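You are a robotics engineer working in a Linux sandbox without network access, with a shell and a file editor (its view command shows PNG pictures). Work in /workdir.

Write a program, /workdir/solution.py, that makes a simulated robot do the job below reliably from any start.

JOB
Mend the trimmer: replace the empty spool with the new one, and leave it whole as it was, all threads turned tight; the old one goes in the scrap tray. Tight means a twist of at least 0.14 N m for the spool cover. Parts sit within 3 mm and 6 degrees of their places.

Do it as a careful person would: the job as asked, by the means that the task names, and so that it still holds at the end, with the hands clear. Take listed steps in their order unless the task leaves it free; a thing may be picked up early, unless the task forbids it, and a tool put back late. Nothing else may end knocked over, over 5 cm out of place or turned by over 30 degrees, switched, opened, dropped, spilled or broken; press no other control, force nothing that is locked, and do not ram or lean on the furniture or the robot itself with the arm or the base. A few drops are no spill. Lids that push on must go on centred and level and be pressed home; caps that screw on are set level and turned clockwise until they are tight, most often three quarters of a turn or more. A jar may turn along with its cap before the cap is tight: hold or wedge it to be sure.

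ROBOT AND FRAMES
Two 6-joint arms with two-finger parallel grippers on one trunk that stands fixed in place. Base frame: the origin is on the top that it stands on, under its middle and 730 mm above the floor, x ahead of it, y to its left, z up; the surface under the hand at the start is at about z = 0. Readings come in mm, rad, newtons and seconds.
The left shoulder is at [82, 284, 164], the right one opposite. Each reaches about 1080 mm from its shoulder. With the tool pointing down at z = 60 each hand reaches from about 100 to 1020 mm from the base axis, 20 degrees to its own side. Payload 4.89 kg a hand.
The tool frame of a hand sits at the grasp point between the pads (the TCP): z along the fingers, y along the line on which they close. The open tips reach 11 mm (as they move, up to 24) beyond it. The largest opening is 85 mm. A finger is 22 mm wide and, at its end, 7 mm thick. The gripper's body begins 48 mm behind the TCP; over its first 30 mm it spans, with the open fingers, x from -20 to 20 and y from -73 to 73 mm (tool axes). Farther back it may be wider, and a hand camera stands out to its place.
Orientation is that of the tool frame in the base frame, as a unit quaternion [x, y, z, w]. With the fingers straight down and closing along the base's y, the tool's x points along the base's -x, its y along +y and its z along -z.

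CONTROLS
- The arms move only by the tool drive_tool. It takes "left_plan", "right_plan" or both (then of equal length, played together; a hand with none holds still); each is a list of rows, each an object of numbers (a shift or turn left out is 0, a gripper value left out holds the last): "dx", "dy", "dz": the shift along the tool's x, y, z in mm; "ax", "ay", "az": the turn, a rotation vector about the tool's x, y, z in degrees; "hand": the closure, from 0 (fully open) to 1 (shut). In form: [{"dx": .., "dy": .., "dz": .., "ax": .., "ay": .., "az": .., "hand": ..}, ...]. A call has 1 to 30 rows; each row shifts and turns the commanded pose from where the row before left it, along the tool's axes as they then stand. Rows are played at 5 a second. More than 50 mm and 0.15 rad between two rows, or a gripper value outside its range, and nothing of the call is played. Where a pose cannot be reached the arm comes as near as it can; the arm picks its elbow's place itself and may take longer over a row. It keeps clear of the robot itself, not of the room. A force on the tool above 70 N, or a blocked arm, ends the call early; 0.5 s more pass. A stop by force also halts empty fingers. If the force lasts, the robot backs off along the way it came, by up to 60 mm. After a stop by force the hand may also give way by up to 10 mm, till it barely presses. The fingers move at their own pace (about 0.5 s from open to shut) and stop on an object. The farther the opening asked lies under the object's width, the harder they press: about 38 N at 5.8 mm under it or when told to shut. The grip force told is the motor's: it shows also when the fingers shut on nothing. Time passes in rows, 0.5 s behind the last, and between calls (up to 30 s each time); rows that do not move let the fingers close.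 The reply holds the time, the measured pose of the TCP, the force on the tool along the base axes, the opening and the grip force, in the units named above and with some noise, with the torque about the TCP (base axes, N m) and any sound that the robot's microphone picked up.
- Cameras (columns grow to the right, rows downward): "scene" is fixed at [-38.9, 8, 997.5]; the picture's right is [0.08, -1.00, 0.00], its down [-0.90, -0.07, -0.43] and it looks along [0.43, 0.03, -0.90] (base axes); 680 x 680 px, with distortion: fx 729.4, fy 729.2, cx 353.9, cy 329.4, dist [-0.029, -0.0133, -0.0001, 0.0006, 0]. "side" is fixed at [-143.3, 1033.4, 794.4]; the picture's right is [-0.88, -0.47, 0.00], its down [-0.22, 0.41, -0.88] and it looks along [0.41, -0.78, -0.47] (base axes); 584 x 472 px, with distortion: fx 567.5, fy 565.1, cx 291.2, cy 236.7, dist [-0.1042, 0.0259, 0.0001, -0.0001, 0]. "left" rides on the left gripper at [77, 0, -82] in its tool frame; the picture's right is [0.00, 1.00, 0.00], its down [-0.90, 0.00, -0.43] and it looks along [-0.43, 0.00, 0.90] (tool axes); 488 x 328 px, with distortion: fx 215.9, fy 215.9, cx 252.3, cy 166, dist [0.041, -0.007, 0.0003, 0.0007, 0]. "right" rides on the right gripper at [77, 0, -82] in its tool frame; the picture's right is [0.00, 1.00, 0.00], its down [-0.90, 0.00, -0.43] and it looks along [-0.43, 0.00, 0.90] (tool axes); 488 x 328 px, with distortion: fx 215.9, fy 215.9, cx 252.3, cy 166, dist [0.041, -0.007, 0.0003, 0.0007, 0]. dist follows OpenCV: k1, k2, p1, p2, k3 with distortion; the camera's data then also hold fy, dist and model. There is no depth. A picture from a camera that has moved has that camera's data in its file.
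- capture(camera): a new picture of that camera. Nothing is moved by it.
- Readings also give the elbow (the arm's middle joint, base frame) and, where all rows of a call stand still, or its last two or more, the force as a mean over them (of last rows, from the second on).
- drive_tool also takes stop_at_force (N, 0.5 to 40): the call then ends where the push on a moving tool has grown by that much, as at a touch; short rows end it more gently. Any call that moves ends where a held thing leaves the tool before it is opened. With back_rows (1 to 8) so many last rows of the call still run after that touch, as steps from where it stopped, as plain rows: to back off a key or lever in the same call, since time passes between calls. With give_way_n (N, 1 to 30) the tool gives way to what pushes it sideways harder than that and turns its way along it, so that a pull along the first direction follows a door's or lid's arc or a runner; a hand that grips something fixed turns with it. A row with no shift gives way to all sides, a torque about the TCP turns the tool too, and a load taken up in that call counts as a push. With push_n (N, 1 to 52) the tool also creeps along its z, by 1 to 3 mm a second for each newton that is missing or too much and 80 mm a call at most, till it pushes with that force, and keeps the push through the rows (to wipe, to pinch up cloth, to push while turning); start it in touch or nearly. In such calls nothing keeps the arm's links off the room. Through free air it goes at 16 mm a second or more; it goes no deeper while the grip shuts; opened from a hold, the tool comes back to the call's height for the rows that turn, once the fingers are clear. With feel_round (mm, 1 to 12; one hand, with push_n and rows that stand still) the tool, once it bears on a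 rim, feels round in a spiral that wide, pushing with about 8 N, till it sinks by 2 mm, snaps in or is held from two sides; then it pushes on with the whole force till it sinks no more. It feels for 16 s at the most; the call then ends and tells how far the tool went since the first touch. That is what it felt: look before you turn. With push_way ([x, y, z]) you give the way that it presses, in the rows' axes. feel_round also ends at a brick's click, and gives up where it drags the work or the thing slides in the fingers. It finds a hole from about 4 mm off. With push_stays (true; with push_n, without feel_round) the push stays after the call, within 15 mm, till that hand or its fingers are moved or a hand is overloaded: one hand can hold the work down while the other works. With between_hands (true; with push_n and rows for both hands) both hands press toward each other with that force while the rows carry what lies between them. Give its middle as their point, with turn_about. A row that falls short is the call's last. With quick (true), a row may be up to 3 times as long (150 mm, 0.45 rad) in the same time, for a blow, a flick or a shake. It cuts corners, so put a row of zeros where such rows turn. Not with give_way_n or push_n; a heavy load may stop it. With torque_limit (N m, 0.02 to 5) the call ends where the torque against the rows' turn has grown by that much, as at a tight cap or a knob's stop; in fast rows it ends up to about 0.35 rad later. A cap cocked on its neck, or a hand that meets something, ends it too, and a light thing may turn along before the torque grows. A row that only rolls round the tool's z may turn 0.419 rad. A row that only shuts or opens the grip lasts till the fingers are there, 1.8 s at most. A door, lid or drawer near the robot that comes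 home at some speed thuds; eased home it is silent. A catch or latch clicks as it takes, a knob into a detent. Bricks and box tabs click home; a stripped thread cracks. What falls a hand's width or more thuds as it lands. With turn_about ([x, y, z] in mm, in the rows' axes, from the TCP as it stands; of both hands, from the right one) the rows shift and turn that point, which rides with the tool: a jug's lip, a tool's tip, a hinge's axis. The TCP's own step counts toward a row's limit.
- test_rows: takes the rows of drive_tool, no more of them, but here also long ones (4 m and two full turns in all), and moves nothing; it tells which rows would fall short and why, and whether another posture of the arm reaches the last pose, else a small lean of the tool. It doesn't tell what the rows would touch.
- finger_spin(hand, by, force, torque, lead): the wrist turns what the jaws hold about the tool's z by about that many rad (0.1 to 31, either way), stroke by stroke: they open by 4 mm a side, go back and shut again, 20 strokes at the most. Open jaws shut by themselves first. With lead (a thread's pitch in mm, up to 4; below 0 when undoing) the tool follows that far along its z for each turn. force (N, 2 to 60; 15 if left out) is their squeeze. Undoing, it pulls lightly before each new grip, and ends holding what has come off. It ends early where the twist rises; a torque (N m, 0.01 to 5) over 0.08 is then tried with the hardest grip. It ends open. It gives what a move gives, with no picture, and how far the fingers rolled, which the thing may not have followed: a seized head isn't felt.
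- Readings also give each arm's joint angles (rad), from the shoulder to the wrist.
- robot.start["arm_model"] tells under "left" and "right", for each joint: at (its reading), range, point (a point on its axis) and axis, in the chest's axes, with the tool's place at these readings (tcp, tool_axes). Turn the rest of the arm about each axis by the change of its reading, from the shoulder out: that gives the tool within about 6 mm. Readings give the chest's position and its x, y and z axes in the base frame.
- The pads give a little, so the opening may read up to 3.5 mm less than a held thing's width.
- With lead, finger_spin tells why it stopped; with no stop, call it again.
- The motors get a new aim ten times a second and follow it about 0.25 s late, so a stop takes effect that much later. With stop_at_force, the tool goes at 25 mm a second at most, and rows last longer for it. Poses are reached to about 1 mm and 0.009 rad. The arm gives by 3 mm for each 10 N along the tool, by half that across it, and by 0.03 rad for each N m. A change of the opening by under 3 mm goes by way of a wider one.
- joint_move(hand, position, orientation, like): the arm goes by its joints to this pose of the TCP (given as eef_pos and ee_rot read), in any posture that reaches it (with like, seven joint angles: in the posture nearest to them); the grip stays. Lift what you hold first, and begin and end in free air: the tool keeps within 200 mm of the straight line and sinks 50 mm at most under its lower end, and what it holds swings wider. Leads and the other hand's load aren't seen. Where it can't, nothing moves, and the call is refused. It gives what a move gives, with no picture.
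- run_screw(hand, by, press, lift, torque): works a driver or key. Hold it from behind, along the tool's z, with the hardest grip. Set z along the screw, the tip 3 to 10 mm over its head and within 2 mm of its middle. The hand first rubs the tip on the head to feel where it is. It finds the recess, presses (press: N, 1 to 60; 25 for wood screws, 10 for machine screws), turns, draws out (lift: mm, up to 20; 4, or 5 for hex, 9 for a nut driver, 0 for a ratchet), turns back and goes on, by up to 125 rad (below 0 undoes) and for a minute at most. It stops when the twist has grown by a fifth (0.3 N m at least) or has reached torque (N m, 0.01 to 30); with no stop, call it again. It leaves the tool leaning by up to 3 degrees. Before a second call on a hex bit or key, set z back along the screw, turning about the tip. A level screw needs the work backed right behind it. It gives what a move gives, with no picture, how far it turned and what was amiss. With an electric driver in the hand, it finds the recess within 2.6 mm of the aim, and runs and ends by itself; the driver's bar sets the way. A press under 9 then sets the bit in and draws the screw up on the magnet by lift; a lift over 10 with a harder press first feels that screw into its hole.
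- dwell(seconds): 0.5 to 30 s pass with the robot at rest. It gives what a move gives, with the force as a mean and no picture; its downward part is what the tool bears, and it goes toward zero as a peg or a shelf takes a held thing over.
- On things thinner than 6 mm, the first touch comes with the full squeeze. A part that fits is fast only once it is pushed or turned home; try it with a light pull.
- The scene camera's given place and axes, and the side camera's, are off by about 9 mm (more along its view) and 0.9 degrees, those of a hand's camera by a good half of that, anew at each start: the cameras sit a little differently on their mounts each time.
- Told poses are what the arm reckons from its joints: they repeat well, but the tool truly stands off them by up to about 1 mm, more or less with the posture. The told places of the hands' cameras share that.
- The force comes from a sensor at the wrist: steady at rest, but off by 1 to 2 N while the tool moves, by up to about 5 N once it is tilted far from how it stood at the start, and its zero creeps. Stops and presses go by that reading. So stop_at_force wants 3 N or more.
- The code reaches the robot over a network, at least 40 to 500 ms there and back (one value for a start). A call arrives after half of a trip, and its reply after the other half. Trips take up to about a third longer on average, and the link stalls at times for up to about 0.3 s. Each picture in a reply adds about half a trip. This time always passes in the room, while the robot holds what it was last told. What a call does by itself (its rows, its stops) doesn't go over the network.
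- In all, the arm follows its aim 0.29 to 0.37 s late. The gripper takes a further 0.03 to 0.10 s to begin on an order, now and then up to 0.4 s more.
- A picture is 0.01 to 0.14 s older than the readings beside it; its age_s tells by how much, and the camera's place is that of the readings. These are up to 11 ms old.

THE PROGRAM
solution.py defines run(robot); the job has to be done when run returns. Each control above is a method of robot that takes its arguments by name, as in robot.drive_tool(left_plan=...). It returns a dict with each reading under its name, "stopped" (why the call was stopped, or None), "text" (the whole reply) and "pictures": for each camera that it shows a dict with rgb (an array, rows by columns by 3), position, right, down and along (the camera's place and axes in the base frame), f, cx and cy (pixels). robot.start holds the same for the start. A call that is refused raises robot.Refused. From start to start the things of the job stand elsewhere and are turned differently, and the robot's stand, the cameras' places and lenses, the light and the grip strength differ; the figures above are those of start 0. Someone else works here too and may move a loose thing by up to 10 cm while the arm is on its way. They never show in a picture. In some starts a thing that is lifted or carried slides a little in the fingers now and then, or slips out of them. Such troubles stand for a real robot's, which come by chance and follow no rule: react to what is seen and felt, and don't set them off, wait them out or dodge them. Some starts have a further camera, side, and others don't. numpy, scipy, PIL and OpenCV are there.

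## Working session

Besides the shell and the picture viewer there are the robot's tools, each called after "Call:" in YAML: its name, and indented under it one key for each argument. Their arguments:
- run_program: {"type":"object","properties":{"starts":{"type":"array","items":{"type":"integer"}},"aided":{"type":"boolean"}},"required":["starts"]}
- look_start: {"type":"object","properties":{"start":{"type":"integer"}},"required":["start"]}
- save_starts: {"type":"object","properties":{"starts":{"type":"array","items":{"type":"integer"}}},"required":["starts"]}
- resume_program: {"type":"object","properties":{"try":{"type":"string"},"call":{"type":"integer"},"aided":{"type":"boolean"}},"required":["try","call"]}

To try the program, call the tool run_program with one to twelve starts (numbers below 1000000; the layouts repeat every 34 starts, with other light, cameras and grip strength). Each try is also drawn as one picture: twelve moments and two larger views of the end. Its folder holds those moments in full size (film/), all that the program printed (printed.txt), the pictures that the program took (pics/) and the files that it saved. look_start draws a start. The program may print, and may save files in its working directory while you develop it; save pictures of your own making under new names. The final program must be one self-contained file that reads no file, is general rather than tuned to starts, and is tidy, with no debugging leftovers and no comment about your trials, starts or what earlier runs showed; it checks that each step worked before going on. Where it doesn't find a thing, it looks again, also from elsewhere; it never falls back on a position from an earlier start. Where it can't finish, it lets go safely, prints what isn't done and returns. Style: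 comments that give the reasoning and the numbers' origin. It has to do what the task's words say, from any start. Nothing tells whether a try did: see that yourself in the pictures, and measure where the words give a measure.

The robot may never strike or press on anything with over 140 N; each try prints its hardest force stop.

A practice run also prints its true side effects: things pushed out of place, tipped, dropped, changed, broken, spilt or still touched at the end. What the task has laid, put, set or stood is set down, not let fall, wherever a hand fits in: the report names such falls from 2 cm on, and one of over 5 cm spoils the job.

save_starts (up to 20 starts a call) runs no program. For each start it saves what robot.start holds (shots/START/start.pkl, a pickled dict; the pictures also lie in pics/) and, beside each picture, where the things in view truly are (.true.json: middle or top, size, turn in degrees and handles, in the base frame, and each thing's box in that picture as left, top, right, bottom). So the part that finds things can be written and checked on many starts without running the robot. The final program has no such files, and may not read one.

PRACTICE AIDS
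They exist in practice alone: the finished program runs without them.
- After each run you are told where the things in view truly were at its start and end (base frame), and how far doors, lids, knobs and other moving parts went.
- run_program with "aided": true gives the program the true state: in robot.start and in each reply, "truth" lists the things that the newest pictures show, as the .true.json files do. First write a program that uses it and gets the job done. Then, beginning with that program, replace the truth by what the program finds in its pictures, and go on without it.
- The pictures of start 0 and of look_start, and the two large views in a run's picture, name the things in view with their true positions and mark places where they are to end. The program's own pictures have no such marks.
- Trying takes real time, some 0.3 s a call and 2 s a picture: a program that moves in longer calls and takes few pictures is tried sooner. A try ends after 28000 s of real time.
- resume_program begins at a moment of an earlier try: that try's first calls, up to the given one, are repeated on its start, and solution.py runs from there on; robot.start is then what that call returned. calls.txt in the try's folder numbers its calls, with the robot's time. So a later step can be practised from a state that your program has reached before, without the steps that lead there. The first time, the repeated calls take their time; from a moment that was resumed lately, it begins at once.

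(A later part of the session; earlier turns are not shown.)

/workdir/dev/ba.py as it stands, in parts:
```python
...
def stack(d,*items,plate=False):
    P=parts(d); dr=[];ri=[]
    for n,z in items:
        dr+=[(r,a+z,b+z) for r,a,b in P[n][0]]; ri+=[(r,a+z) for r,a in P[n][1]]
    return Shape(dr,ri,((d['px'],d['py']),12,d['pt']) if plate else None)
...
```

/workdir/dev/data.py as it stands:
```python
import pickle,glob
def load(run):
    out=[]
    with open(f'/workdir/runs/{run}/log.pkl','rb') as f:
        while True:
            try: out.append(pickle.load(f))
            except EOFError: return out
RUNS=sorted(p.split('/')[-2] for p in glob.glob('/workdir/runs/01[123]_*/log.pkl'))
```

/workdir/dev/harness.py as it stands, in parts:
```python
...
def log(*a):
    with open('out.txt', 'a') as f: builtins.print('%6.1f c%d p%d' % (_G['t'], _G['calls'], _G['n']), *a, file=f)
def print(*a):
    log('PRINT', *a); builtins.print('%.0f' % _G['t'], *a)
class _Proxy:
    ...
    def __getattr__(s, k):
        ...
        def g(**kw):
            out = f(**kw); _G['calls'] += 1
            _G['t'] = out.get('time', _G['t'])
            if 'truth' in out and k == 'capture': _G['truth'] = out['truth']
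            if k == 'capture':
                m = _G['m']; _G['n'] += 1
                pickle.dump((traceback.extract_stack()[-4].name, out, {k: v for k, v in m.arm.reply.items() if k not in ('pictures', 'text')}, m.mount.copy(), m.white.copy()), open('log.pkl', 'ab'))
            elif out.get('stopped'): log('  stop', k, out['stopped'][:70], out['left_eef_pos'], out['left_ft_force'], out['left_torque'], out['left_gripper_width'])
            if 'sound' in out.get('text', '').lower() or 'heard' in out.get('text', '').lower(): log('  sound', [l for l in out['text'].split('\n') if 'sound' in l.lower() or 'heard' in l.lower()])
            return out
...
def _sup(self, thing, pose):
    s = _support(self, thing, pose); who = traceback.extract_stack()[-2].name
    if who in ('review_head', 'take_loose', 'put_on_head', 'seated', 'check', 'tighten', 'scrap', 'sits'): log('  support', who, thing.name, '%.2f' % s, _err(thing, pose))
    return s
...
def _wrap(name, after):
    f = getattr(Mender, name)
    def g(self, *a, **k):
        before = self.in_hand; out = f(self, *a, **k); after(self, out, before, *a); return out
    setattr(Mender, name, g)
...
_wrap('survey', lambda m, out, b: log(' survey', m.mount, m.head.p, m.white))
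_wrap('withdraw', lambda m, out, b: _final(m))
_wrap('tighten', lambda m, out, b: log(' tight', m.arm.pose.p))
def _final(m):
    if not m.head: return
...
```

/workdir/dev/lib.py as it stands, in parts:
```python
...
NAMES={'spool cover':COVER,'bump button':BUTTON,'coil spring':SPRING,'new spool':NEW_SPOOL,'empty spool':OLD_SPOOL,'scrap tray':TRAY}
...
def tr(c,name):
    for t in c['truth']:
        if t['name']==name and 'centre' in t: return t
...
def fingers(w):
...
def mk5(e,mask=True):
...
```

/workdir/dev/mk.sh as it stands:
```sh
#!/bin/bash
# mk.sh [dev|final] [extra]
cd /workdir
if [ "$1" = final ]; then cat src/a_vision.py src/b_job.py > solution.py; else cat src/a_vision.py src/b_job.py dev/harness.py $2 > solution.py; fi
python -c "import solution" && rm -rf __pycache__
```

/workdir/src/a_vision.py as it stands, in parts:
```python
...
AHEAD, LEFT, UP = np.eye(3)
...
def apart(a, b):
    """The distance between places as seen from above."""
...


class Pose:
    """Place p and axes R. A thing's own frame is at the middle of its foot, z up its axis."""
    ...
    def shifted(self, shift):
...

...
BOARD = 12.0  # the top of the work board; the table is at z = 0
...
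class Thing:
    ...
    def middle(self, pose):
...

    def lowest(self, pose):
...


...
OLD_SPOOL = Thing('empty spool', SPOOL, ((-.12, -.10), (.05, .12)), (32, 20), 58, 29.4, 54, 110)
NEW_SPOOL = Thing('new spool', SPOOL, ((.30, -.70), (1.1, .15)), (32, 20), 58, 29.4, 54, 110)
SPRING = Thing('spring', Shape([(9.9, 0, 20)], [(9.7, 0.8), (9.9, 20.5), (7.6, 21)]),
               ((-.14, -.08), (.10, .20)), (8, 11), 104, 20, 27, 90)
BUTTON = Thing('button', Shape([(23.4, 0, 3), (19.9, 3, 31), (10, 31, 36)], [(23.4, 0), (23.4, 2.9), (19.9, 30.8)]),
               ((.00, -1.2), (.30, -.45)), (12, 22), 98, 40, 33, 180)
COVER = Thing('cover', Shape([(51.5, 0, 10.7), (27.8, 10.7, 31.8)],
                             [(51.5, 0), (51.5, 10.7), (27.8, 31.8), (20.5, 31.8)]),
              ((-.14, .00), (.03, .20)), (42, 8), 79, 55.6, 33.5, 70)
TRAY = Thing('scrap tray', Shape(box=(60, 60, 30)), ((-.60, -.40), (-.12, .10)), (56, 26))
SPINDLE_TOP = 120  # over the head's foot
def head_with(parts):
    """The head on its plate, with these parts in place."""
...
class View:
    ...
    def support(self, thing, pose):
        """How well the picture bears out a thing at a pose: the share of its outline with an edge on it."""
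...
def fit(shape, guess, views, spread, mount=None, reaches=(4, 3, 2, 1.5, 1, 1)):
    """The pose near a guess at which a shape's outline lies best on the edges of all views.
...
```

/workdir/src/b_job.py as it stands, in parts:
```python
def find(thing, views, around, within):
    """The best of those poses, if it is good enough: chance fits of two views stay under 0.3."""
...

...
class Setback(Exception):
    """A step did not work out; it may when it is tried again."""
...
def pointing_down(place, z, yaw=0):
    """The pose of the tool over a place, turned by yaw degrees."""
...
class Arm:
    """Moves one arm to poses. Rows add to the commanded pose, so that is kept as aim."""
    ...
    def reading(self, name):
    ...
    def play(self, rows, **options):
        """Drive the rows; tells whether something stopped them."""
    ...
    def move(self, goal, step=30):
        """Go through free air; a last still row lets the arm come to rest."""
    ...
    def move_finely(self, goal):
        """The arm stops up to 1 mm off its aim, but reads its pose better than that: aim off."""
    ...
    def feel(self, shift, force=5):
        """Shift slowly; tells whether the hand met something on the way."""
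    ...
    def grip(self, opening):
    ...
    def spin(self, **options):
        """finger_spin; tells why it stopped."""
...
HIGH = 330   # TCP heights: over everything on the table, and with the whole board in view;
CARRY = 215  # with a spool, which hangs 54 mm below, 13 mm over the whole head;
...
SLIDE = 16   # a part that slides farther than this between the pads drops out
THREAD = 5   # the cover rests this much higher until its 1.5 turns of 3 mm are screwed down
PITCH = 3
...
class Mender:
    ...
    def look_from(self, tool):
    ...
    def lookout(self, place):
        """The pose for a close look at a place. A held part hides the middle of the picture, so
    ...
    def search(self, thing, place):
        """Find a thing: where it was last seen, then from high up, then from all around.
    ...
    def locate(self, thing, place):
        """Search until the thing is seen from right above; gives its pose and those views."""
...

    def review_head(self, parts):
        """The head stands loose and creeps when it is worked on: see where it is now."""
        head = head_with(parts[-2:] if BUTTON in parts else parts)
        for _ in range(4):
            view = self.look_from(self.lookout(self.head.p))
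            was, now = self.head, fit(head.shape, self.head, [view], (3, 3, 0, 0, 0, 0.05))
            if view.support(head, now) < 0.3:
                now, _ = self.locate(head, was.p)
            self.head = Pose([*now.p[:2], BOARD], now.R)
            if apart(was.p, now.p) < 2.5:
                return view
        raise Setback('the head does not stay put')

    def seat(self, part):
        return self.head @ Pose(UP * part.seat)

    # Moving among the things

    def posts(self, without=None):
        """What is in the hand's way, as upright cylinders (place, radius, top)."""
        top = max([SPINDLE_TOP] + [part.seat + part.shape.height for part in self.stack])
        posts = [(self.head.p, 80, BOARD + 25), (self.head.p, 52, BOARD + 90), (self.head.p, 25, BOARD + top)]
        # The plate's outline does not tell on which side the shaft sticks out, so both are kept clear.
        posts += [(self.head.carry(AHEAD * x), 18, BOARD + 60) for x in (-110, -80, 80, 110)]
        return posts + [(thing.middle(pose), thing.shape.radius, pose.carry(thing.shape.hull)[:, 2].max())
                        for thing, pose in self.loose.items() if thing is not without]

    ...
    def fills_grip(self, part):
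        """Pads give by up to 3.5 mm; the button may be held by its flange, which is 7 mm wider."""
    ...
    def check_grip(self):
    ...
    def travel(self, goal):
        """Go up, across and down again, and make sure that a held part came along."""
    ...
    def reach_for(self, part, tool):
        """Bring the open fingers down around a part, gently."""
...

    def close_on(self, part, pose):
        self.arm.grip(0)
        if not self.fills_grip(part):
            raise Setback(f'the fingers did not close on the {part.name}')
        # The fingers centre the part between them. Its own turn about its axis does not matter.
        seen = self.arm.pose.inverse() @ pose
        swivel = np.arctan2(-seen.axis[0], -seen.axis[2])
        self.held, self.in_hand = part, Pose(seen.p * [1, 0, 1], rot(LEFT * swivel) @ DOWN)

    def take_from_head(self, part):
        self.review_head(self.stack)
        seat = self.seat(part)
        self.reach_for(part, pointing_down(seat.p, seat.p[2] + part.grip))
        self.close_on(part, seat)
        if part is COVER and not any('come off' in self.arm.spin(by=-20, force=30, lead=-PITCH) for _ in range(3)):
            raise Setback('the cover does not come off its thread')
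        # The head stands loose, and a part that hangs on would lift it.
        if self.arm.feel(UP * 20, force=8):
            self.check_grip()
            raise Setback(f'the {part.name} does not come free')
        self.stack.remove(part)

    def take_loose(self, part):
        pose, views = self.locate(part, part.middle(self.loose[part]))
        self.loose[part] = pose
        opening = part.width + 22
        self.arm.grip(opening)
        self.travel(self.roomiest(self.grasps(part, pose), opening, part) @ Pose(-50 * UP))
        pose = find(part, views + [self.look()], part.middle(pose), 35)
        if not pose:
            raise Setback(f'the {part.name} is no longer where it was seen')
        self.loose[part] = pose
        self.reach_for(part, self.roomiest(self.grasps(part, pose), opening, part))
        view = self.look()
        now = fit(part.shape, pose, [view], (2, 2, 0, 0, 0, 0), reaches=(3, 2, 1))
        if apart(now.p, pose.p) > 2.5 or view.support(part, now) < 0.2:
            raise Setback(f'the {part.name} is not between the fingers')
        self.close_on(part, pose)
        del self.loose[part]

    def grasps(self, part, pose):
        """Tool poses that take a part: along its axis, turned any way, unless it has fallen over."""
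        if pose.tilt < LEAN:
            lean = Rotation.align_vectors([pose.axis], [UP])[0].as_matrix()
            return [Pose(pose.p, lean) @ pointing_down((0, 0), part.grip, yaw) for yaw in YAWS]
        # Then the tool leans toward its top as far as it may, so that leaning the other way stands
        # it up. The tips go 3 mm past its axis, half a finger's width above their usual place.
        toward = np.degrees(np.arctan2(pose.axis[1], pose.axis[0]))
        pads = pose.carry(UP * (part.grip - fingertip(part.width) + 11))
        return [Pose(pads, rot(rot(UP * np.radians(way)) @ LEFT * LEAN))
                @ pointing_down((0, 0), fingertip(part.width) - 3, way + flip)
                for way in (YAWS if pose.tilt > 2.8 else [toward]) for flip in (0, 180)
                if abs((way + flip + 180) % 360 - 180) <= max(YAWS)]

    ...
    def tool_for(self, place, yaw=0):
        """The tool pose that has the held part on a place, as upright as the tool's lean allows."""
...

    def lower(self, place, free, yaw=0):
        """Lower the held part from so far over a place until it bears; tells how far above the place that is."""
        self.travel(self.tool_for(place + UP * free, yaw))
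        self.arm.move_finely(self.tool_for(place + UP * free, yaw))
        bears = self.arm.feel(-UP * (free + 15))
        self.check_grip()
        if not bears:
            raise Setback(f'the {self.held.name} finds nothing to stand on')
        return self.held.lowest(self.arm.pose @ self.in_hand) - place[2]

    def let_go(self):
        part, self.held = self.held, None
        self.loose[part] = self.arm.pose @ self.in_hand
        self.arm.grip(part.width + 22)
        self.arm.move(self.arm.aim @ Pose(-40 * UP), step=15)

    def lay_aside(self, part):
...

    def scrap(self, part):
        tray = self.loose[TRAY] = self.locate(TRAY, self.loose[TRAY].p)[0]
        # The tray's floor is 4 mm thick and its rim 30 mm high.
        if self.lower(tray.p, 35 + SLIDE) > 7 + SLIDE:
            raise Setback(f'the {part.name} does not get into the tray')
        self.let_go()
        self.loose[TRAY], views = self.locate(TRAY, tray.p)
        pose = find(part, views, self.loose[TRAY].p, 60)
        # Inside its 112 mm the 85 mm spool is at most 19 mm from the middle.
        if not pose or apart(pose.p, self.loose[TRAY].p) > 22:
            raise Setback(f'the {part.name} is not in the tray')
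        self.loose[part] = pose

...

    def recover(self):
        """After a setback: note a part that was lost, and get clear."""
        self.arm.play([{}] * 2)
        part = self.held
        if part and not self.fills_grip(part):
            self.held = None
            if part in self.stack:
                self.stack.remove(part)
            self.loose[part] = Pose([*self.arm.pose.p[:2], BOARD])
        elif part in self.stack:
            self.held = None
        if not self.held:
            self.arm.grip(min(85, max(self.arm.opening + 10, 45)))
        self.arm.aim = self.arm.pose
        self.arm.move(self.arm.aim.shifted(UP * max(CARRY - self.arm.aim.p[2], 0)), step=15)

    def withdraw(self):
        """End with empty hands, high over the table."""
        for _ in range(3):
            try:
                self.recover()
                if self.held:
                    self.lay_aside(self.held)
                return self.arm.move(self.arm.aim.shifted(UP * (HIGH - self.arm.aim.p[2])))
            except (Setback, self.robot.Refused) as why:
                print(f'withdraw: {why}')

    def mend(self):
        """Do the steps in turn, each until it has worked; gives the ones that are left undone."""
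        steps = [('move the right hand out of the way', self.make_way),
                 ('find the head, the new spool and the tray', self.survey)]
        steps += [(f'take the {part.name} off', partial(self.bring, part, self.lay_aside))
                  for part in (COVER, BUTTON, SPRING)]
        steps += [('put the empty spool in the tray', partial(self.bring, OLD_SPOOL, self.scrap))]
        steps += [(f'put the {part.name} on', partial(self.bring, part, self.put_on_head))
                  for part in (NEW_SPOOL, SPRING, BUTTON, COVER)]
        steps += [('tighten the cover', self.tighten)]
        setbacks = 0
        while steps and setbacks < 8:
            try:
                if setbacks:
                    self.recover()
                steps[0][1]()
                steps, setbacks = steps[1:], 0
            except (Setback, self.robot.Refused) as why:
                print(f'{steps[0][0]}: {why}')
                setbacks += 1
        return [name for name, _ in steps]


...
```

Call:
resume_program:
  try: "016_start25"
  call: 260
  aided: true

```text
start 25: the program crashed; ended at 447 s after 3 calls; force stops 0; side effects: head cover is still touched; picture: runs/019_start25/film.png
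truly, at the start (base frame, mm): new spool middle [231.0, -23.0, 35.0], turned -18.0 degrees; bump button middle [360.0, 130.0, 129.0], turned -90.0 degrees; spool cover middle [360.0, 130.0, 107.0], turned -90.0 degrees; scrap tray top [425.0, -145.0, 16.0], turned 90.0 degrees; scrap tray middle [425.0, -145.0, 27.0], turned -90.0 degrees; grease tin middle [670.0, -290.0, 31.0], turned -90.0 degrees; leaflet middle [615.0, 130.0, 133.0], turned -90.0 degrees; hand cleaner tin middle [660.0, -410.0, 50.0], turned -90.0 degrees; trimmer head middle [395.0, 130.0, 72.0], turned -90.0 degrees
truly, at the end (base frame, mm): new spool middle [360.0, 130.0, 93.0], turned -24.0 degrees; bump button middle [361.0, 130.0, 129.0], turned -97.0 degrees; spool cover middle [360.0, 130.0, 112.0], turned 89.0 degrees; empty spool middle [426.0, -145.0, 39.0], turned -95.0 degrees; scrap tray top [425.0, -145.0, 16.0], turned 90.0 degrees; trimmer head middle [395.0, 130.0, 72.0], turned -90.0 degrees; cream work board middle [365.0, 130.0, 6.0], turned -90.0 degrees; leaflet middle [615.0, 130.0, 133.0], turned -90.0 degrees; scrap tray middle [425.0, -145.0, 27.0], turned -90.0 degrees; blue t-shirt middle [333.0, -453.0, 48.0], its own corners (two of the hem, then the upper outer ends) [[427.0, -444.0, 8.0], [323.0, -472.0, 6.0], [414.0, -324.0, 16.0], [402.0, -512.0, 5.0]], the middle of its top edge [223.0, -420.0, 9.0], 12% lying open; washing basket middle [325.0, -430.0, 43.0], turned -90.0 degrees; hand cleaner tin middle [660.0, -410.0, 50.0], turned -90.0 degrees
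[361.9 131.9 138.8]
time: 446.1
left_eef_pos: [360.2, 130.4, 130.9]
left_ee_rot: [0.001, 1.0, 0.001, 0.004]
left_ft_force: [0.0, 0.7, 0.4]
left_mean force: [-1.22, 0.44, 7.12]
left_torque: [0.07, -0.03, 0.02]
left_gripper_width: 55.9
left_grasp_force: 41.5
left_joint angles: [0.443, -0.079, 0.0, 2.231, 2.157, 1.574, 0.442]
left_elbow: [27.0, 428.1, 588.0]
right_eef_pos: [419.5, -379.9, 420.2]
right_ee_rot: [0.0, 1.0, 0.0, 0.0]
right_ft_force: [0.6, 0.2, 0.3]
right_mean force: [0.49, 0.54, 0.39]
right_torque: [-0.02, 0.09, -0.01]
right_gripper_width: 85.1
right_grasp_force: 0.1
right_joint angles: [-0.269, -0.344, 0.0, 1.662, 1.318, 1.571, -0.269]
right_elbow: [-76.9, -375.2, 563.8]
left joints allow a turn about the tool's z of: [3.491, -2.618]
the left tool went since the first touch: [-1.4, -1.5, -4.1]
chest position: [0.1, -0.1, 164.0]
chest axes: [[1.0, 0.0, 0.0], [0.0, 1.0, 0.0], [0.0, 0.0, 1.0]]
stopped in row 5 (left hand): it sank and bears again, or is held from two sides; the commanded pose is now the measured one
[360.3 130.4 130.9] [-0.3  0.7  0.5] 55.9
Traceback (most recent call last):
  File "solution.py", line 997, in run
    builtins.print([(t['name'], t['centre'], t['tilt']) for t in r['truth'] if 'centre' in t])
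                                             ~^^^^^^^^
KeyError: 'tilt'
```

```bash
cd /workdir; for r in runs/016_*; do echo $r; grep -E ' lower |review_head|PRINT' $r/out.txt | sed -E 's/^ *[0-9.]+ c[0-9]+ p[0-9]+ +//; s/support review_head head/H/; s/\[[ 0-9.-]+\] above/above/; s/ +0\. +\]/]/; s/ +-0\. +\]/]/; s/ +/ /g' | tr '\n' ';' ; echo; done
```

```text
runs/016_start24
H 0.73 err [-0.47 -0.17];lower cover above 0.5 off [-0.01 -0.04] (0,);H 0.84 err [0.16 0.21];lower button above 0.1 off [0.28 0.03] (0,);H 0.80 err [ 0.33 -0.15];lower spring above -0.2 off [ 0.29 -0.13] (0,);H 0.75 err [ 0.22 -0.18];lower empty spool above 2.3 off [ 0.51 -0.01] ();H 0.60 err [0.11 0.54];lower new spool above -0.7 off [-0.29 0.04] ();H 0.77 err [0.33 0.17];H 0.54 err [-0.07 0.87];lower spring above -0.9 off [-0.35 -0.21] ();H 0.77 err [0.61 0.23];H 0.64 err [0.49 0.7];lower button above -0.1 off [0.16] ();H 0.79 err [0.3 0.08];H 0.65 err [1.14 0.69];lower cover above -0.9 off [-0.54 -0.39] ();H 0.56 err [0.09 0.35];H 0.58 err [-0. 0.35];PRINT The trimmer is mended.;
runs/016_start25
H 0.70 err [0.49 0.99];lower cover above 0.8 off [ 0.17 -0.47] (0,);H 0.81 err [0.6 0.92];lower button above -0.0 off [-0.02 -0.04] (0,);H 0.75 err [0.4 1.13];lower spring above -0.3 off [0.78 0.13] (0,);H 0.72 err [0.43 1.14];lower empty spool above 2.1 off [-0.72 0.47] ();H 0.54 err [-0.3 0.77];lower new spool above 0.4 off [-0.1 0.14] ();H 0.66 err [-0.15 1.3];H 0.55 err [-0.2 1.33];lower spring above -0.3 off [-0.01 -0.29] ();H 0.73 err [-0.44 1.51];H 0.61 err [-0.13 1.45];lower button above 4.8 off [1.27 0.42] ();H 0.70 err [0.29 1.22];H 0.55 err [1.31 1.15];lower cover above 16.3 off [ 0.36 -0.48] ();lower cover above -2.0 off [0.3 0.06] (0,);PRINT put the cover on: the cover does not go home,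 and is set down for a new grip;H 0.58 err [1.54 1.44];lower cover above 2.9 off [-0. -0.04] ();H 0.52 err [0.03 1.55];H 0.52 err [-0.13 1.12];PRINT The trimmer is mended.;
runs/016_start26
H 0.73 err [-0.3 0.04];lower cover above 0.3 off [0.83 0.98] (0,);H 0.78 err [-0.79 -0.1];lower button above 0.2 off [ 0.06 -0.16] (0,);H 0.79 err [-0.74 -0.08];lower spring above -0.5 off [0.02 0.16] (0,);H 0.77 err [-0.7 -0.01];lower empty spool above 3.8 off [-0. 0.3] ();H 0.75 err [-1.12 0.28];lower new spool above -0.3 off [ 0.75 -0.59] ();H 0.69 err [-0.62 -0.33];H 0.68 err [-0.69 -0.21];lower spring above -0.4 off [-0.12 0.08] ();H 0.73 err [-0.36 -0.21];H 0.73 err [-0.58 -0.28];lower button above -0.3 off [-0.12 -0.35] ();H 0.75 err [-0.75 -0.24];H 0.60 err [-0.45 -0.37];lower cover above -1.3 off [0.35 0.57] ();H 0.53 err [-0.55 -0.4];H 0.53 err [-0.54 -0.42];PRINT The trimmer is mended.;
runs/016_start27
H 0.63 err [-0.22 -1.02];lower cover above 0.3 off [1.09 0.08] (0,);H 0.80 err [-0.21 -0.77];lower button above 0.1 off [0.13 0.18] (0,);H 0.76 err [-0.51 -0.49];lower spring above -0.4 off [0.43 0.07] (0,);H 0.69 err [-0.63 -0.53];lower empty spool above 1.2 off [-0.58 0.19] ();H 0.57 err [-0.76 -0.69];lower new spool above -0.7 off [ 0.35 -0.41] ();H 0.70 err [-0.52 -1.05];H 0.62 err [-0.24 -0.52];lower spring above -0.4 off [ 0.14 -0.08] ();H 0.72 err [-0.14 -1.08];H 0.72 err [-0.39 -0.83];lower button above -0.2 off [ 0.79 -0.33] ();H 0.69 err [-0.33 -0.82];H 0.57 err [ 0.62 -0.69];lower cover above -0.8 off [-0.92 0.23] ();H 0.55 err [-0.02 -1.12];H 0.54 err [ 0.1 -1.];PRINT The trimmer is mended.;
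```

```bash
cd /workdir/dev; cat > u2.py <<'EOF'
from lib import *
for run in ('016_start24','016_start25','016_start26','016_start27'):
    L=load(run); out=[]
    for e in L:
        t=tr(e[1],'spool cover'); h=tr(e[1],'trimmer head')
        if not t or not h or t['centre'][2]<100 or t['centre'][2]>120 or e[2]['left_eef_pos'][2]>192: continue
        v=mk5(e); seat=Pose([h['centre'][0]-35,h['centre'][1],91])
        fits=[fit(COVER.shape,seat.shifted(UP*z),[v],(2,2,4,.04,.04,0),reaches=(3,2,1.5,1,1)) for z in (0,5)]
        s=[v.support(COVER,f) for f in fits]; f=fits[np.argmax(s)]
        out.append('%d: %.1f t%.1f s%.2f'%(t['centre'][2]-107,f.p[2]-91,np.degrees(f.tilt),max(s)))
    print(run,out)
EOF
python u2.py
```

```text
016_start24 ['0: 0.2 t0.3 s0.52', '5: 4.5 t0.3 s0.60', '5: 4.3 t0.4 s0.58', '0: -0.5 t0.3 s0.51', '0: 0.2 t0.3 s0.53']
016_start25 ['0: 0.3 t0.5 s0.51', '5: 4.5 t0.2 s0.59', '5: 4.5 t0.3 s0.56', '0: -0.2 t0.7 s0.54', '0: 0.5 t0.5 s0.51']
016_start26 ['0: 0.6 t0.4 s0.59', '5: 5.0 t0.6 s0.64', '5: 5.4 t0.6 s0.66', '0: 0.9 t0.3 s0.59', '0: 0.9 t0.5 s0.57']
016_start27 ['0: 0.8 t0.6 s0.48', '5: 4.5 t0.6 s0.56', '5: 5.0 t0.7 s0.53', '0: 0.5 t0.8 s0.54', '0: 0.5 t0.7 s0.48']
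```

```bash
cd /workdir/dev; cat > u3.py <<'EOF'
from lib import *
import collections,glob
res=collections.defaultdict(list)
for run in sorted(p.split('/')[-2] for p in glob.glob('/workdir/runs/01[6-9]_*/log.pkl')+glob.glob('/workdir/runs/0[2-9]*/log.pkl')):
    if not run.startswith(tuple(sys.argv[1:])): continue
    L=load(run)
    for e in L[8:]:
        h=tr(e[1],'trimmer head')
        if not h or abs(e[2]['left_eef_pos'][2]-190)>3 or apart(e[2]['left_eef_pos'],np.array(h['centre'])-[35,0,0])>8: continue
        v=mk5(e); xy=[h['centre'][0]-35,h['centre'][1]]
        on=[n for n in NAMES if tr(e[1],n) and apart(tr(e[1],n)['centre'],xy)<5]
        for n,part in NAMES.items():
            if part is TRAY: continue
            above={'spool cover':[],'bump button':['spool cover'],'coil spring':['bump button']}.get(n,['coil spring','bump button'])
            if any(a in on for a in above): continue
            seat=Pose([*xy,12+part.seat+(2.5 if part is COVER else 0)])
            f=fit(part.shape,seat,[v],(2,2,4,.04,.04,0),reaches=(3,2,1.5,1,1))
            res[n,n in on].append([v.support(part,f),apart(f.p,seat.p),f.p[2]-seat.p[2],np.degrees(f.tilt)])
for k in sorted(res):
    a=np.array(res[k]); print(k,len(a),'min',a.min(0),'max',a.max(0))
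EOF
python u3.py 016
```

```text
('bump button', False) 16 min [ 0.    0.17 -2.04  0.09] max [0.   2.45 1.37 0.98]
('bump button', True) 8 min [ 0.68  0.21 -0.39  0.54] max [0.76 2.47 2.38 2.05]
('coil spring', False) 8 min [ 0.    0.26 -0.78  0.1 ] max [0.18 2.47 1.   0.68]
('coil spring', True) 8 min [ 0.44  0.17 -0.79  0.36] max [0.68 2.21 2.27 1.26]
('empty spool', False) 4 min [ 0.    0.31 -1.03  0.9 ] max [ 0.    1.53 -0.29  1.51]
('empty spool', True) 4 min [ 0.63  0.22 -1.08  0.58] max [ 0.73  1.79 -0.12  1.66]
('new spool', False) 4 min [ 0.    0.22 -1.08  0.58] max [ 0.    1.79 -0.12  1.66]
('new spool', True) 4 min [ 0.67  0.31 -1.03  0.9 ] max [ 0.71  1.53 -0.29  1.51]
('spool cover', False) 24 min [ 0.    0.21 -2.    0.19] max [0.21 1.66 1.88 2.09]
('spool cover', True) 16 min [ 0.47  0.14 -2.41  0.19] max [0.66 1.45 2.74 0.7 ]
```

```bash
cd /workdir; grep -h -B3 -A3 'left the tool' runs/01[123]_*/printed.txt | cut -c1-220 | head -40
```

```text
(no output)
```

```bash
cd /workdir; grep -l LOST runs/*/printed.txt runs/*/out.txt 2>/dev/null; for f in $(grep -l LOST runs/*/printed.txt runs/*/out.txt 2>/dev/null); do echo $f; grep -h -m1 -B6 -A4 'LOST' $f | cut -c1-240; done
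```

```text
runs/012_start6/out.txt
runs/013_start15/out.txt
runs/013_start22/out.txt
runs/012_start6/out.txt
put bump button t 265.2 p [360.8 130.1 150.3] err [0. 0. 0.] ypr [-0.11 -0.11 -0.  ] F [ 0.2 -0.1  1.4] T [0.02, 0.01, 0.03] w 40.0 24.5 stopped in row 11 (left hand): F; the  
  put [361.0, 130.0, 129.0] 0
grip spool cover t 280.3 p [409.8 390.3  46.4] err [-1.56  1.02  0.72] ypr [ 0.46 -0.   -0.11] F [ 0.1 -0.6  0.6] T [0.08, -0.04, 0.01] w 54.7 25.0  
  in hand spool cover gripped [-0.2  -0.26 18.4 ] 0 [12.0, 44.0] 54.7 25.0
STOPPED t 283.0 p [409.6 390.  156.4] err [0. 0. 0.] ypr [ 0.46  0.   -0.  ] F [ 0.7 -0.6 -0.2] T [0.08, 0.05, 0.03] w 0.0 13.6 stopped in row 10 (left hand): the held thing left the tool; the commanded pose is now the 
 t 284.4 p [409.4 389.9 155.3] err [-0.2 -0.1 -1.1] ypr [ 0.34 -0.11  0.  ] F [ 0.3 -0.4  0.1] T [0.03, 0.03, 0.04] w 0.0 13.9  
LOST spool cover
    {'name': 'new spool', 'centre': [360.0, 130.0, 93.0], 'size': [85.0, 85.0, 46.0], 'yaw': -163.0, 'tilt': 0, 'foot_top_z': [70.0, 116.0]}
    {'name': 'bump button', 'centre': [361.0, 130.0, 129.0], 'size': [48.0, 48.0, 38.0], 'yaw': -90.0, 'tilt': 0, 'foot_top_z': [110.0, 148.0]}
    {'name': 'spool cover', 'centre': [408.0, 389.0, 28.0], 'size': [103.0, 103.0, 32.0], 'yaw': 79.0, 'tilt': 0, 'foot_top_z': [12.0, 44.0]}
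    {'name': 'new spool', 'centre': [360.0, 130.0, 93.0], 'size': [85.0, 85.0, 46.0], 'yaw': -163.0, 'tilt': 0, 'foot_top_z': [70.0, 116.0]}
runs/013_start15/out.txt
put empty spool t 195.0 p [ 424.1 -195.9   70.3] err [0. 0. 0.] ypr [-0.23 -0.    0.11] F [0.4 0.8 0.7] T [-0.13, 0.02, 0.03] w 30.1 35.9 stopped in row 12 (left hand): F; the  
  put [425.0, -196.0, 39.0] 0
grip new spool t 214.7 p [234.6  14.9  65. ] err [-0.4 -0.1 -1. ] ypr [ 0.34 -0.   -0.34] F [0.  0.7 0.1] T [-0.08, 0.02, 0.03] w 30.1 35.5  
  in hand new spool gripped [-0.4   0.28 30.  ] 0 [12.0, 58.0] 30.1 35.5
STOPPED t 217.2 p [234.2  15.3 158.8] err [0. 0. 0.] ypr [ 0.34  0.11 -0.34] F [0.3 0.1 0.1] T [-0.01, 0.05, 0.02] w 0.0 26.3 stopped in row 9 (left hand): the held thing left the tool; the commanded pose is now the  
 t 218.6 p [234.3  15.2 158.6] err [ 0.1 -0.1 -0.2] ypr [ 0.23 -0.   -0.34] F [0.  0.  0.4] T [0.0, 0.01, 0.02] w 0.0 26.4  
LOST new spool
  LOST lies {'name': 'new spool', 'centre': [235.0, 14.0, 35.0], 'size': [85.0, 85.0, 46.0], 'yaw': -160.0, 'tilt': 0, 'foot_top_z': [12.0, 58.0]}
grip new spool t 231.8 p [235.2  13.9  66. ] err [ 0.2 -0.1  0. ] ypr [-0.   -0.34 -0.23] F [0.2 0.5 0.7] T [-0.05, 0.02, 0.04] w 30.1 35.7  
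  in hand new spool gripped [ 0.39  0.22 31.  ] 0 [12.0, 58.0] 30.1 35.7
  in hand new spool lifted [ 1.09 -0.08 31.19] 0 [161.0, 207.0] 30.1 35.7
runs/013_start22/out.txt
  put [426.0, -144.0, 39.0] 0
  tilted {'name': 'new spool', 'centre': [218.0, 8.0, 34.0], 'size': [85.0, 85.0, 46.0], 'yaw': -160.0, 'tilt': 16, 'foot_top_z': [-3.0, 71.0]}
grip new spool t 194.2 p [209.4   8.   63.4] err [ 0.7   1.2  -0.24] ypr [ -0.17 -15.87  -0.37] F [-0.5 -0.5  1.2] T [0.07, 0.06, -0.02] w 30.0 31.4  
  in hand new spool gripped [-0.23  0.19 30.63] 16 [-3.0, 71.0] 30.0 31.4
STOPPED t 197.2 p [209.1   8.4 203.7] err [0. 0. 0.] ypr [ -0.17 -15.87  -0.37] F [ 0.  -0.8 -0.2] T [0.12, -0.03, 0.0] w 0.0 24.5 stopped in row 11 (left hand): the held thing left the tool; the commanded pose is now the 
 t 198.5 p [209.1   8.4 203.4] err [ 0.   0.  -0.3] ypr [ -0.17 -15.87  -0.37] F [-0.1 -1.   0. ] T [0.14, -0.03, 0.0] w 0.0 24.8  
LOST new spool
  moved new spool [218.   8.  34.] [159.  13.  23.] -126.0 0 at lost new spool 202.4
  LOST lies {'name': 'new spool', 'centre': [159.0, 13.0, 23.0], 'size': [85.0, 85.0, 46.0], 'yaw': -126.0, 'tilt': 0, 'foot_top_z': [0.0, 46.0]}
grip new spool t 213.0 p [158.7  12.8  54.4] err [ 0.34 -0.6  -0.32] ypr [-0.23 -0.11 -0.11] F [0.1 0.5 1.2] T [0.03, 0.03, -0.01] w 30.0 31.5  
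  in hand new spool gripped [-0.24  0.26 31.4 ] 0 [0.0, 46.0] 30.0 31.5
```

```bash
cd /workdir; python - <<'EOF'
p='src/b_job.py'; s=open(p).read()
def between(a,b,new):
    global s
    i=s.index(a); j=s.index(b,i) if b else len(s)
    s=s[:i]+new+s[j:]
between('    def review_head(self','    # Moving among','''    def review_head(self):
        """The head stands loose and creeps when it is worked on: see where it is now."""
        head = head_with(self.stack[-2:] if BUTTON in self.stack else self.stack)
        for _ in range(4):
            view = self.look_from(self.lookout(self.head.p))
            now = fit(head.shape, self.head, [view], (3, 3, 0, 0, 0, 0.05))
            if view.support(head, now) < 0.3:
                now, _ = self.locate(head, self.head.p)
            moved = apart(self.head.p, now.p) > 2.5
            if moved or not self.held:  # the view past a held part is 1 mm less exact
                self.head = Pose([*now.p[:2], BOARD], now.R)
            if not moved:
                return
        raise Setback('the head does not stay put')

    def seat(self, part):
        return self.head.p + UP * part.seat

    def seen_in_seat(self, part):
        """How far above its seat a part is seen, if it is there and level; the parts have 2 mm of play."""
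        view = self.look_from(self.lookout(self.head.p))
        seat = self.seat(part)
        pose = fit(part.shape, Pose(seat + 2 * UP), [view], (2, 2, 4, 0.04, 0.04, 0), reaches=(3, 2, 1.5, 1, 1))
        there = view.support(part, pose) > 0.3 and apart(pose.p, seat) < 4 and pose.tilt < 0.07
        return pose.p[2] - seat[2] if there else np.inf

    def note_if_seated(self, part):
        """Look whether a part that is out of the hand is in its place on the head."""
        if self.seen_in_seat(part) < THREAD + 2:
            del self.loose[part]
            self.stack.append(part)

''')
between('    def take_from_head(self','    def take_loose','''    def take_from_head(self, part):
        self.review_head()
        seat = self.seat(part)
        self.reach_for(part, pointing_down(seat, seat[2] + part.grip))
        self.close_on(part, Pose(seat))
        if part is COVER and not any('come off' in self.arm.spin(by=-20, force=30, lead=-PITCH) for _ in range(3)):
            raise Setback('the cover does not come off its thread')
        # The head stands loose, and a part that hangs on would lift it.
        if self.arm.feel(UP * 20, force=8):
            self.check_grip()
            raise Setback(f'the {part.name} does not come free')
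        self.stack.remove(part)

''')
s=s.replace('''    def grasps(self''','''    def take(self, part):
        """Get a part into the hand, upright, from wherever it is."""
        if part in self.stack:
            self.take_from_head(part)
        elif self.held is not part:
            self.take_loose(part)
        if self.in_hand.tilt < np.pi - 0.35:
            self.lay_aside(part)
            raise Setback(f'the {part.name} had fallen over, and is set down for a new grip')

    def grasps(self''')
between('    def lower(self','    def let_go','''    def height_over(self, place):
        return self.held.lowest(self.arm.pose @ self.in_hand) - place[2]

    def lower(self, place, free, yaw=0):
        """Lower the held part from so far over a place until it bears; tells how far above the place that is."""
        self.travel(self.tool_for(place + UP * free, yaw))
        self.arm.move_finely(self.tool_for(place + UP * free, yaw))
        bears = self.arm.feel(-UP * (free + 15))
        self.check_grip()
        if not bears:
            raise Setback(f'the {self.held.name} finds nothing to stand on')
        return self.height_over(place)

    def goes_home(self, seat, free):
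        """Lower the held part to its seat. It has to pass rims with about 1 mm to spare; where it
        catches on one it feels round for the way, and is then lowered along the middle again."""
        above = self.lower(seat, free)
        while above > 2:
            self.arm.play([{}] * 5, push_n=8, feel_round=3)
            self.check_grip()
            caught, above = above, self.height_over(seat)
            if above > 2:
                above = self.lower(seat, above + 1)
                if above > caught - 1.5:
                    return False
        return True

''')
between('    def scrap(self','    def recover(self','''    # The steps

    def make_way(self):
        """The right hand starts over the board; it waits high over its own side of the table."""
        right = Arm(self.robot, 'right')
        right.play([{}])
        right.aim = right.pose
        right.move(pointing_down((420, -380), 420))

    def take_off(self, part):
        self.take(part)
        self.lay_aside(part)

    def scrap(self, part):
        self.take(part)
        tray = self.loose[TRAY] = self.locate(TRAY, self.loose[TRAY].p)[0]
        # The tray's floor is 4 mm thick and its rim 30 mm high.
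        if self.lower(tray.p, 35 + SLIDE) > 7 + SLIDE:
            raise Setback(f'the {part.name} does not get into the tray')
        self.let_go()
        self.loose[TRAY], views = self.locate(TRAY, tray.p)
        pose = find(part, views, self.loose[TRAY].p, 60)
        # Inside its 112 mm the 85 mm spool is at most 19 mm from the middle.
        if not pose or apart(pose.p, self.loose[TRAY].p) > 22:
            raise Setback(f'the {part.name} is not in the tray')
        self.loose[part] = pose

    def put_on(self, part):
        if part not in self.stack:
            self.take(part)
            self.review_head()
            seat = self.seat(part) + UP * THREAD * (part is COVER)
            if not self.goes_home(seat, self.top() + SLIDE - seat[2]):
                # It is stuck, or it has slid in the fingers. A new grip mends both.
                self.lay_aside(part)
                raise Setback(f'the {part.name} does not go home, and is set down for a new grip')
            self.let_go()
            self.note_if_seated(part)
            if part not in self.stack:
                raise Setback(f'the {part.name} does not sit in its place')
        self.review_head()

    def screw_down(self):
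        """Turn the cover in strokes of the wrist, then ease it up to its stop; tells whether it got tight.

        It runs at 0.04 N m, stiffens to 0.25 over the last 25 degrees and then stops hard.
        0.35 N m is sure to be over the 0.14 asked, and far from the 0.85 that turn the head.
        """
        seat = self.seat(COVER)
        self.reach_for(COVER, pointing_down(seat, seat[2] + THREAD + COVER.grip, 110))
        for _ in range(5):  # its 540 degrees take three strokes
            self.arm.move_finely(pointing_down(seat, self.arm.pose.p[2], 110))
            self.arm.play([{}] * 3)
            idle = self.arm.reading('torque')[2]
            self.pinch(COVER)
            stiff = self.arm.play([{'az': 8.0, 'dz': PITCH * 8 / 360}] * 27, torque_limit=0.1)
            tight, steps = False, 20 * stiff
            while steps and not tight:
                self.arm.play([{'az': 2.0}, {}, {}, {}])
                tight, steps = self.arm.reading('torque')[2] - idle > 0.35, steps - 1
            self.arm.grip(COVER.width + 22)
            if tight:
                return True
        return False

    def tighten(self):
        self.put_on(COVER)
        # A cover that is cocked on its thread gets tight too, but stays high.
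        if not self.screw_down() or self.seen_in_seat(COVER) > THREAD / 2:
            self.take_off(COVER)
            raise Setback('the cover does not come down tight, and is taken off again')

    # The whole

''')
between('    def close_on(self','        # The fingers centre','''    def pinch(self, part):
        self.arm.grip(0)
        if not self.fills_grip(part):
            raise Setback(f'the fingers did not close on the {part.name}')

    def close_on(self, part, pose):
        self.pinch(part)
''')
between('    def posts(self',"        # The plate's outline",'''    def top(self):
        """The height of what sticks up highest from the head."""
        return BOARD + max([SPINDLE_TOP] + [part.seat + part.shape.height for part in self.stack])

    def posts(self, without=None):
        """What is in the hand's way, as upright cylinders (place, radius, top)."""
        posts = [(np.array([25, 0]), 50, HIGH),  # the robot's own trunk
                 (self.head.p, 80, BOARD + 25), (self.head.p, 52, BOARD + 90), (self.head.p, 25, self.top())]
''')
between('    def recover(self','    def withdraw','''    def recover(self):
        """After a setback: get clear, and take note of a part that was lost."""
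        self.arm.play([{}] * 2)
        self.arm.aim = self.arm.pose
        part = self.held
        lost = part and not self.fills_grip(part)
        if lost or part in self.stack:
            self.held = None
        if lost:
            self.stack = [other for other in self.stack if other is not part]
            self.loose[part] = Pose([*self.arm.pose.p[:2], BOARD])
        if not self.held:
            self.arm.grip(min(85, max(self.arm.opening + 10, 45)))
        self.arm.move(self.arm.aim.shifted(UP * max(CARRY - self.arm.aim.p[2], 0)), step=15)
        if lost and apart(self.arm.pose.p, self.head.p) < 50:
            self.note_if_seated(part)

''')
between("        steps += [(f'take the","        setbacks = 0","""        steps += [(f'take the {part.name} off', partial(self.take_off, part)) for part in (COVER, BUTTON, SPRING)]
        steps += [('put the empty spool in the tray', partial(self.scrap, OLD_SPOOL))]
        steps += [(f'put the {part.name} on', partial(self.put_on, part)) for part in (NEW_SPOOL, SPRING, BUTTON, COVER)]
        steps += [('tighten the cover', self.tighten)]
""")
open(p,'w').write(s)

p='dev/harness.py'; s=open(p).read()
s=s.replace("'seated', 'check', 'tighten', 'scrap', 'sits'","'seen_in_seat'")
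s=s.replace("_wrap('withdraw', lambda m, out, b: _final(m))\n","_wrap('seen_in_seat', lambda m, out, b, part: log(' seat', part.name, '%.1f' % out))\n_wrap('goes_home', lambda m, out, b, seat, free: log(' home', m.held.name, out, '%.1f' % m.height_over(seat)))\n")
s=s.replace("out['stopped'][:70]","out['stopped'].replace('stopped in ', '').replace('(left hand): ', '').replace('the force on the tool changed', 'F')[:40]")
s=s.replace("_wrap('tighten', lambda m, out, b: log(' tight', m.arm.pose.p))","_wrap('screw_down', lambda m, out, b: log(' tight', out, m.arm.pose.p))")
open(p,'w').write(s)
EOF
dev/mk.sh dev; cat > dev/sum.py <<'EOF'
import sys,glob,re
for d in sorted(sum([glob.glob('/workdir/runs/%s*'%a) for a in sys.argv[1:]],[])):
    try: L=open(d+'/out.txt').read().split('\n')
    except FileNotFoundError: continue
    low=[(m[1][:6],float(m[2])) for l in L for m in [re.search(r' lower (.*?) \[.*above (\S+)',l)] if m]
    seat=[(m[1][:3],float(m[2])) for l in L for m in [re.search(r' seat (.*) (\S+)$',l)] if m]
    sup=[float(m[1]) for l in L for m in [re.search(r'support review_head head (\S+)',l)] if m]
    sup2=[float(m[2]) for l in L for m in [re.search(r'support (take_loose|seen_in_seat) \D+ (\d\S+)',l)] if m]
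    rk=[(float(m[2]),m[1][:6]) for l in L for m in [re.search(r'ranked (.*?) \d w \d+ (\d\S+)',l)] if m]
    print(d.split('/')[-1],'low',' '.join('%.1f'%v for _,v in low),'| seat',' '.join('%.1f'%v for _,v in seat),'| minsup',min(sup or [0]),min(sup2 or [0]),'rank',sorted(rk)[:2])
    for l in L:
        if 'PRINT' in l and 'mended' not in l or 'sound' in l or 'DROP' in l: print('     ',l[:200])
EOF
```

```text
(no output)
```

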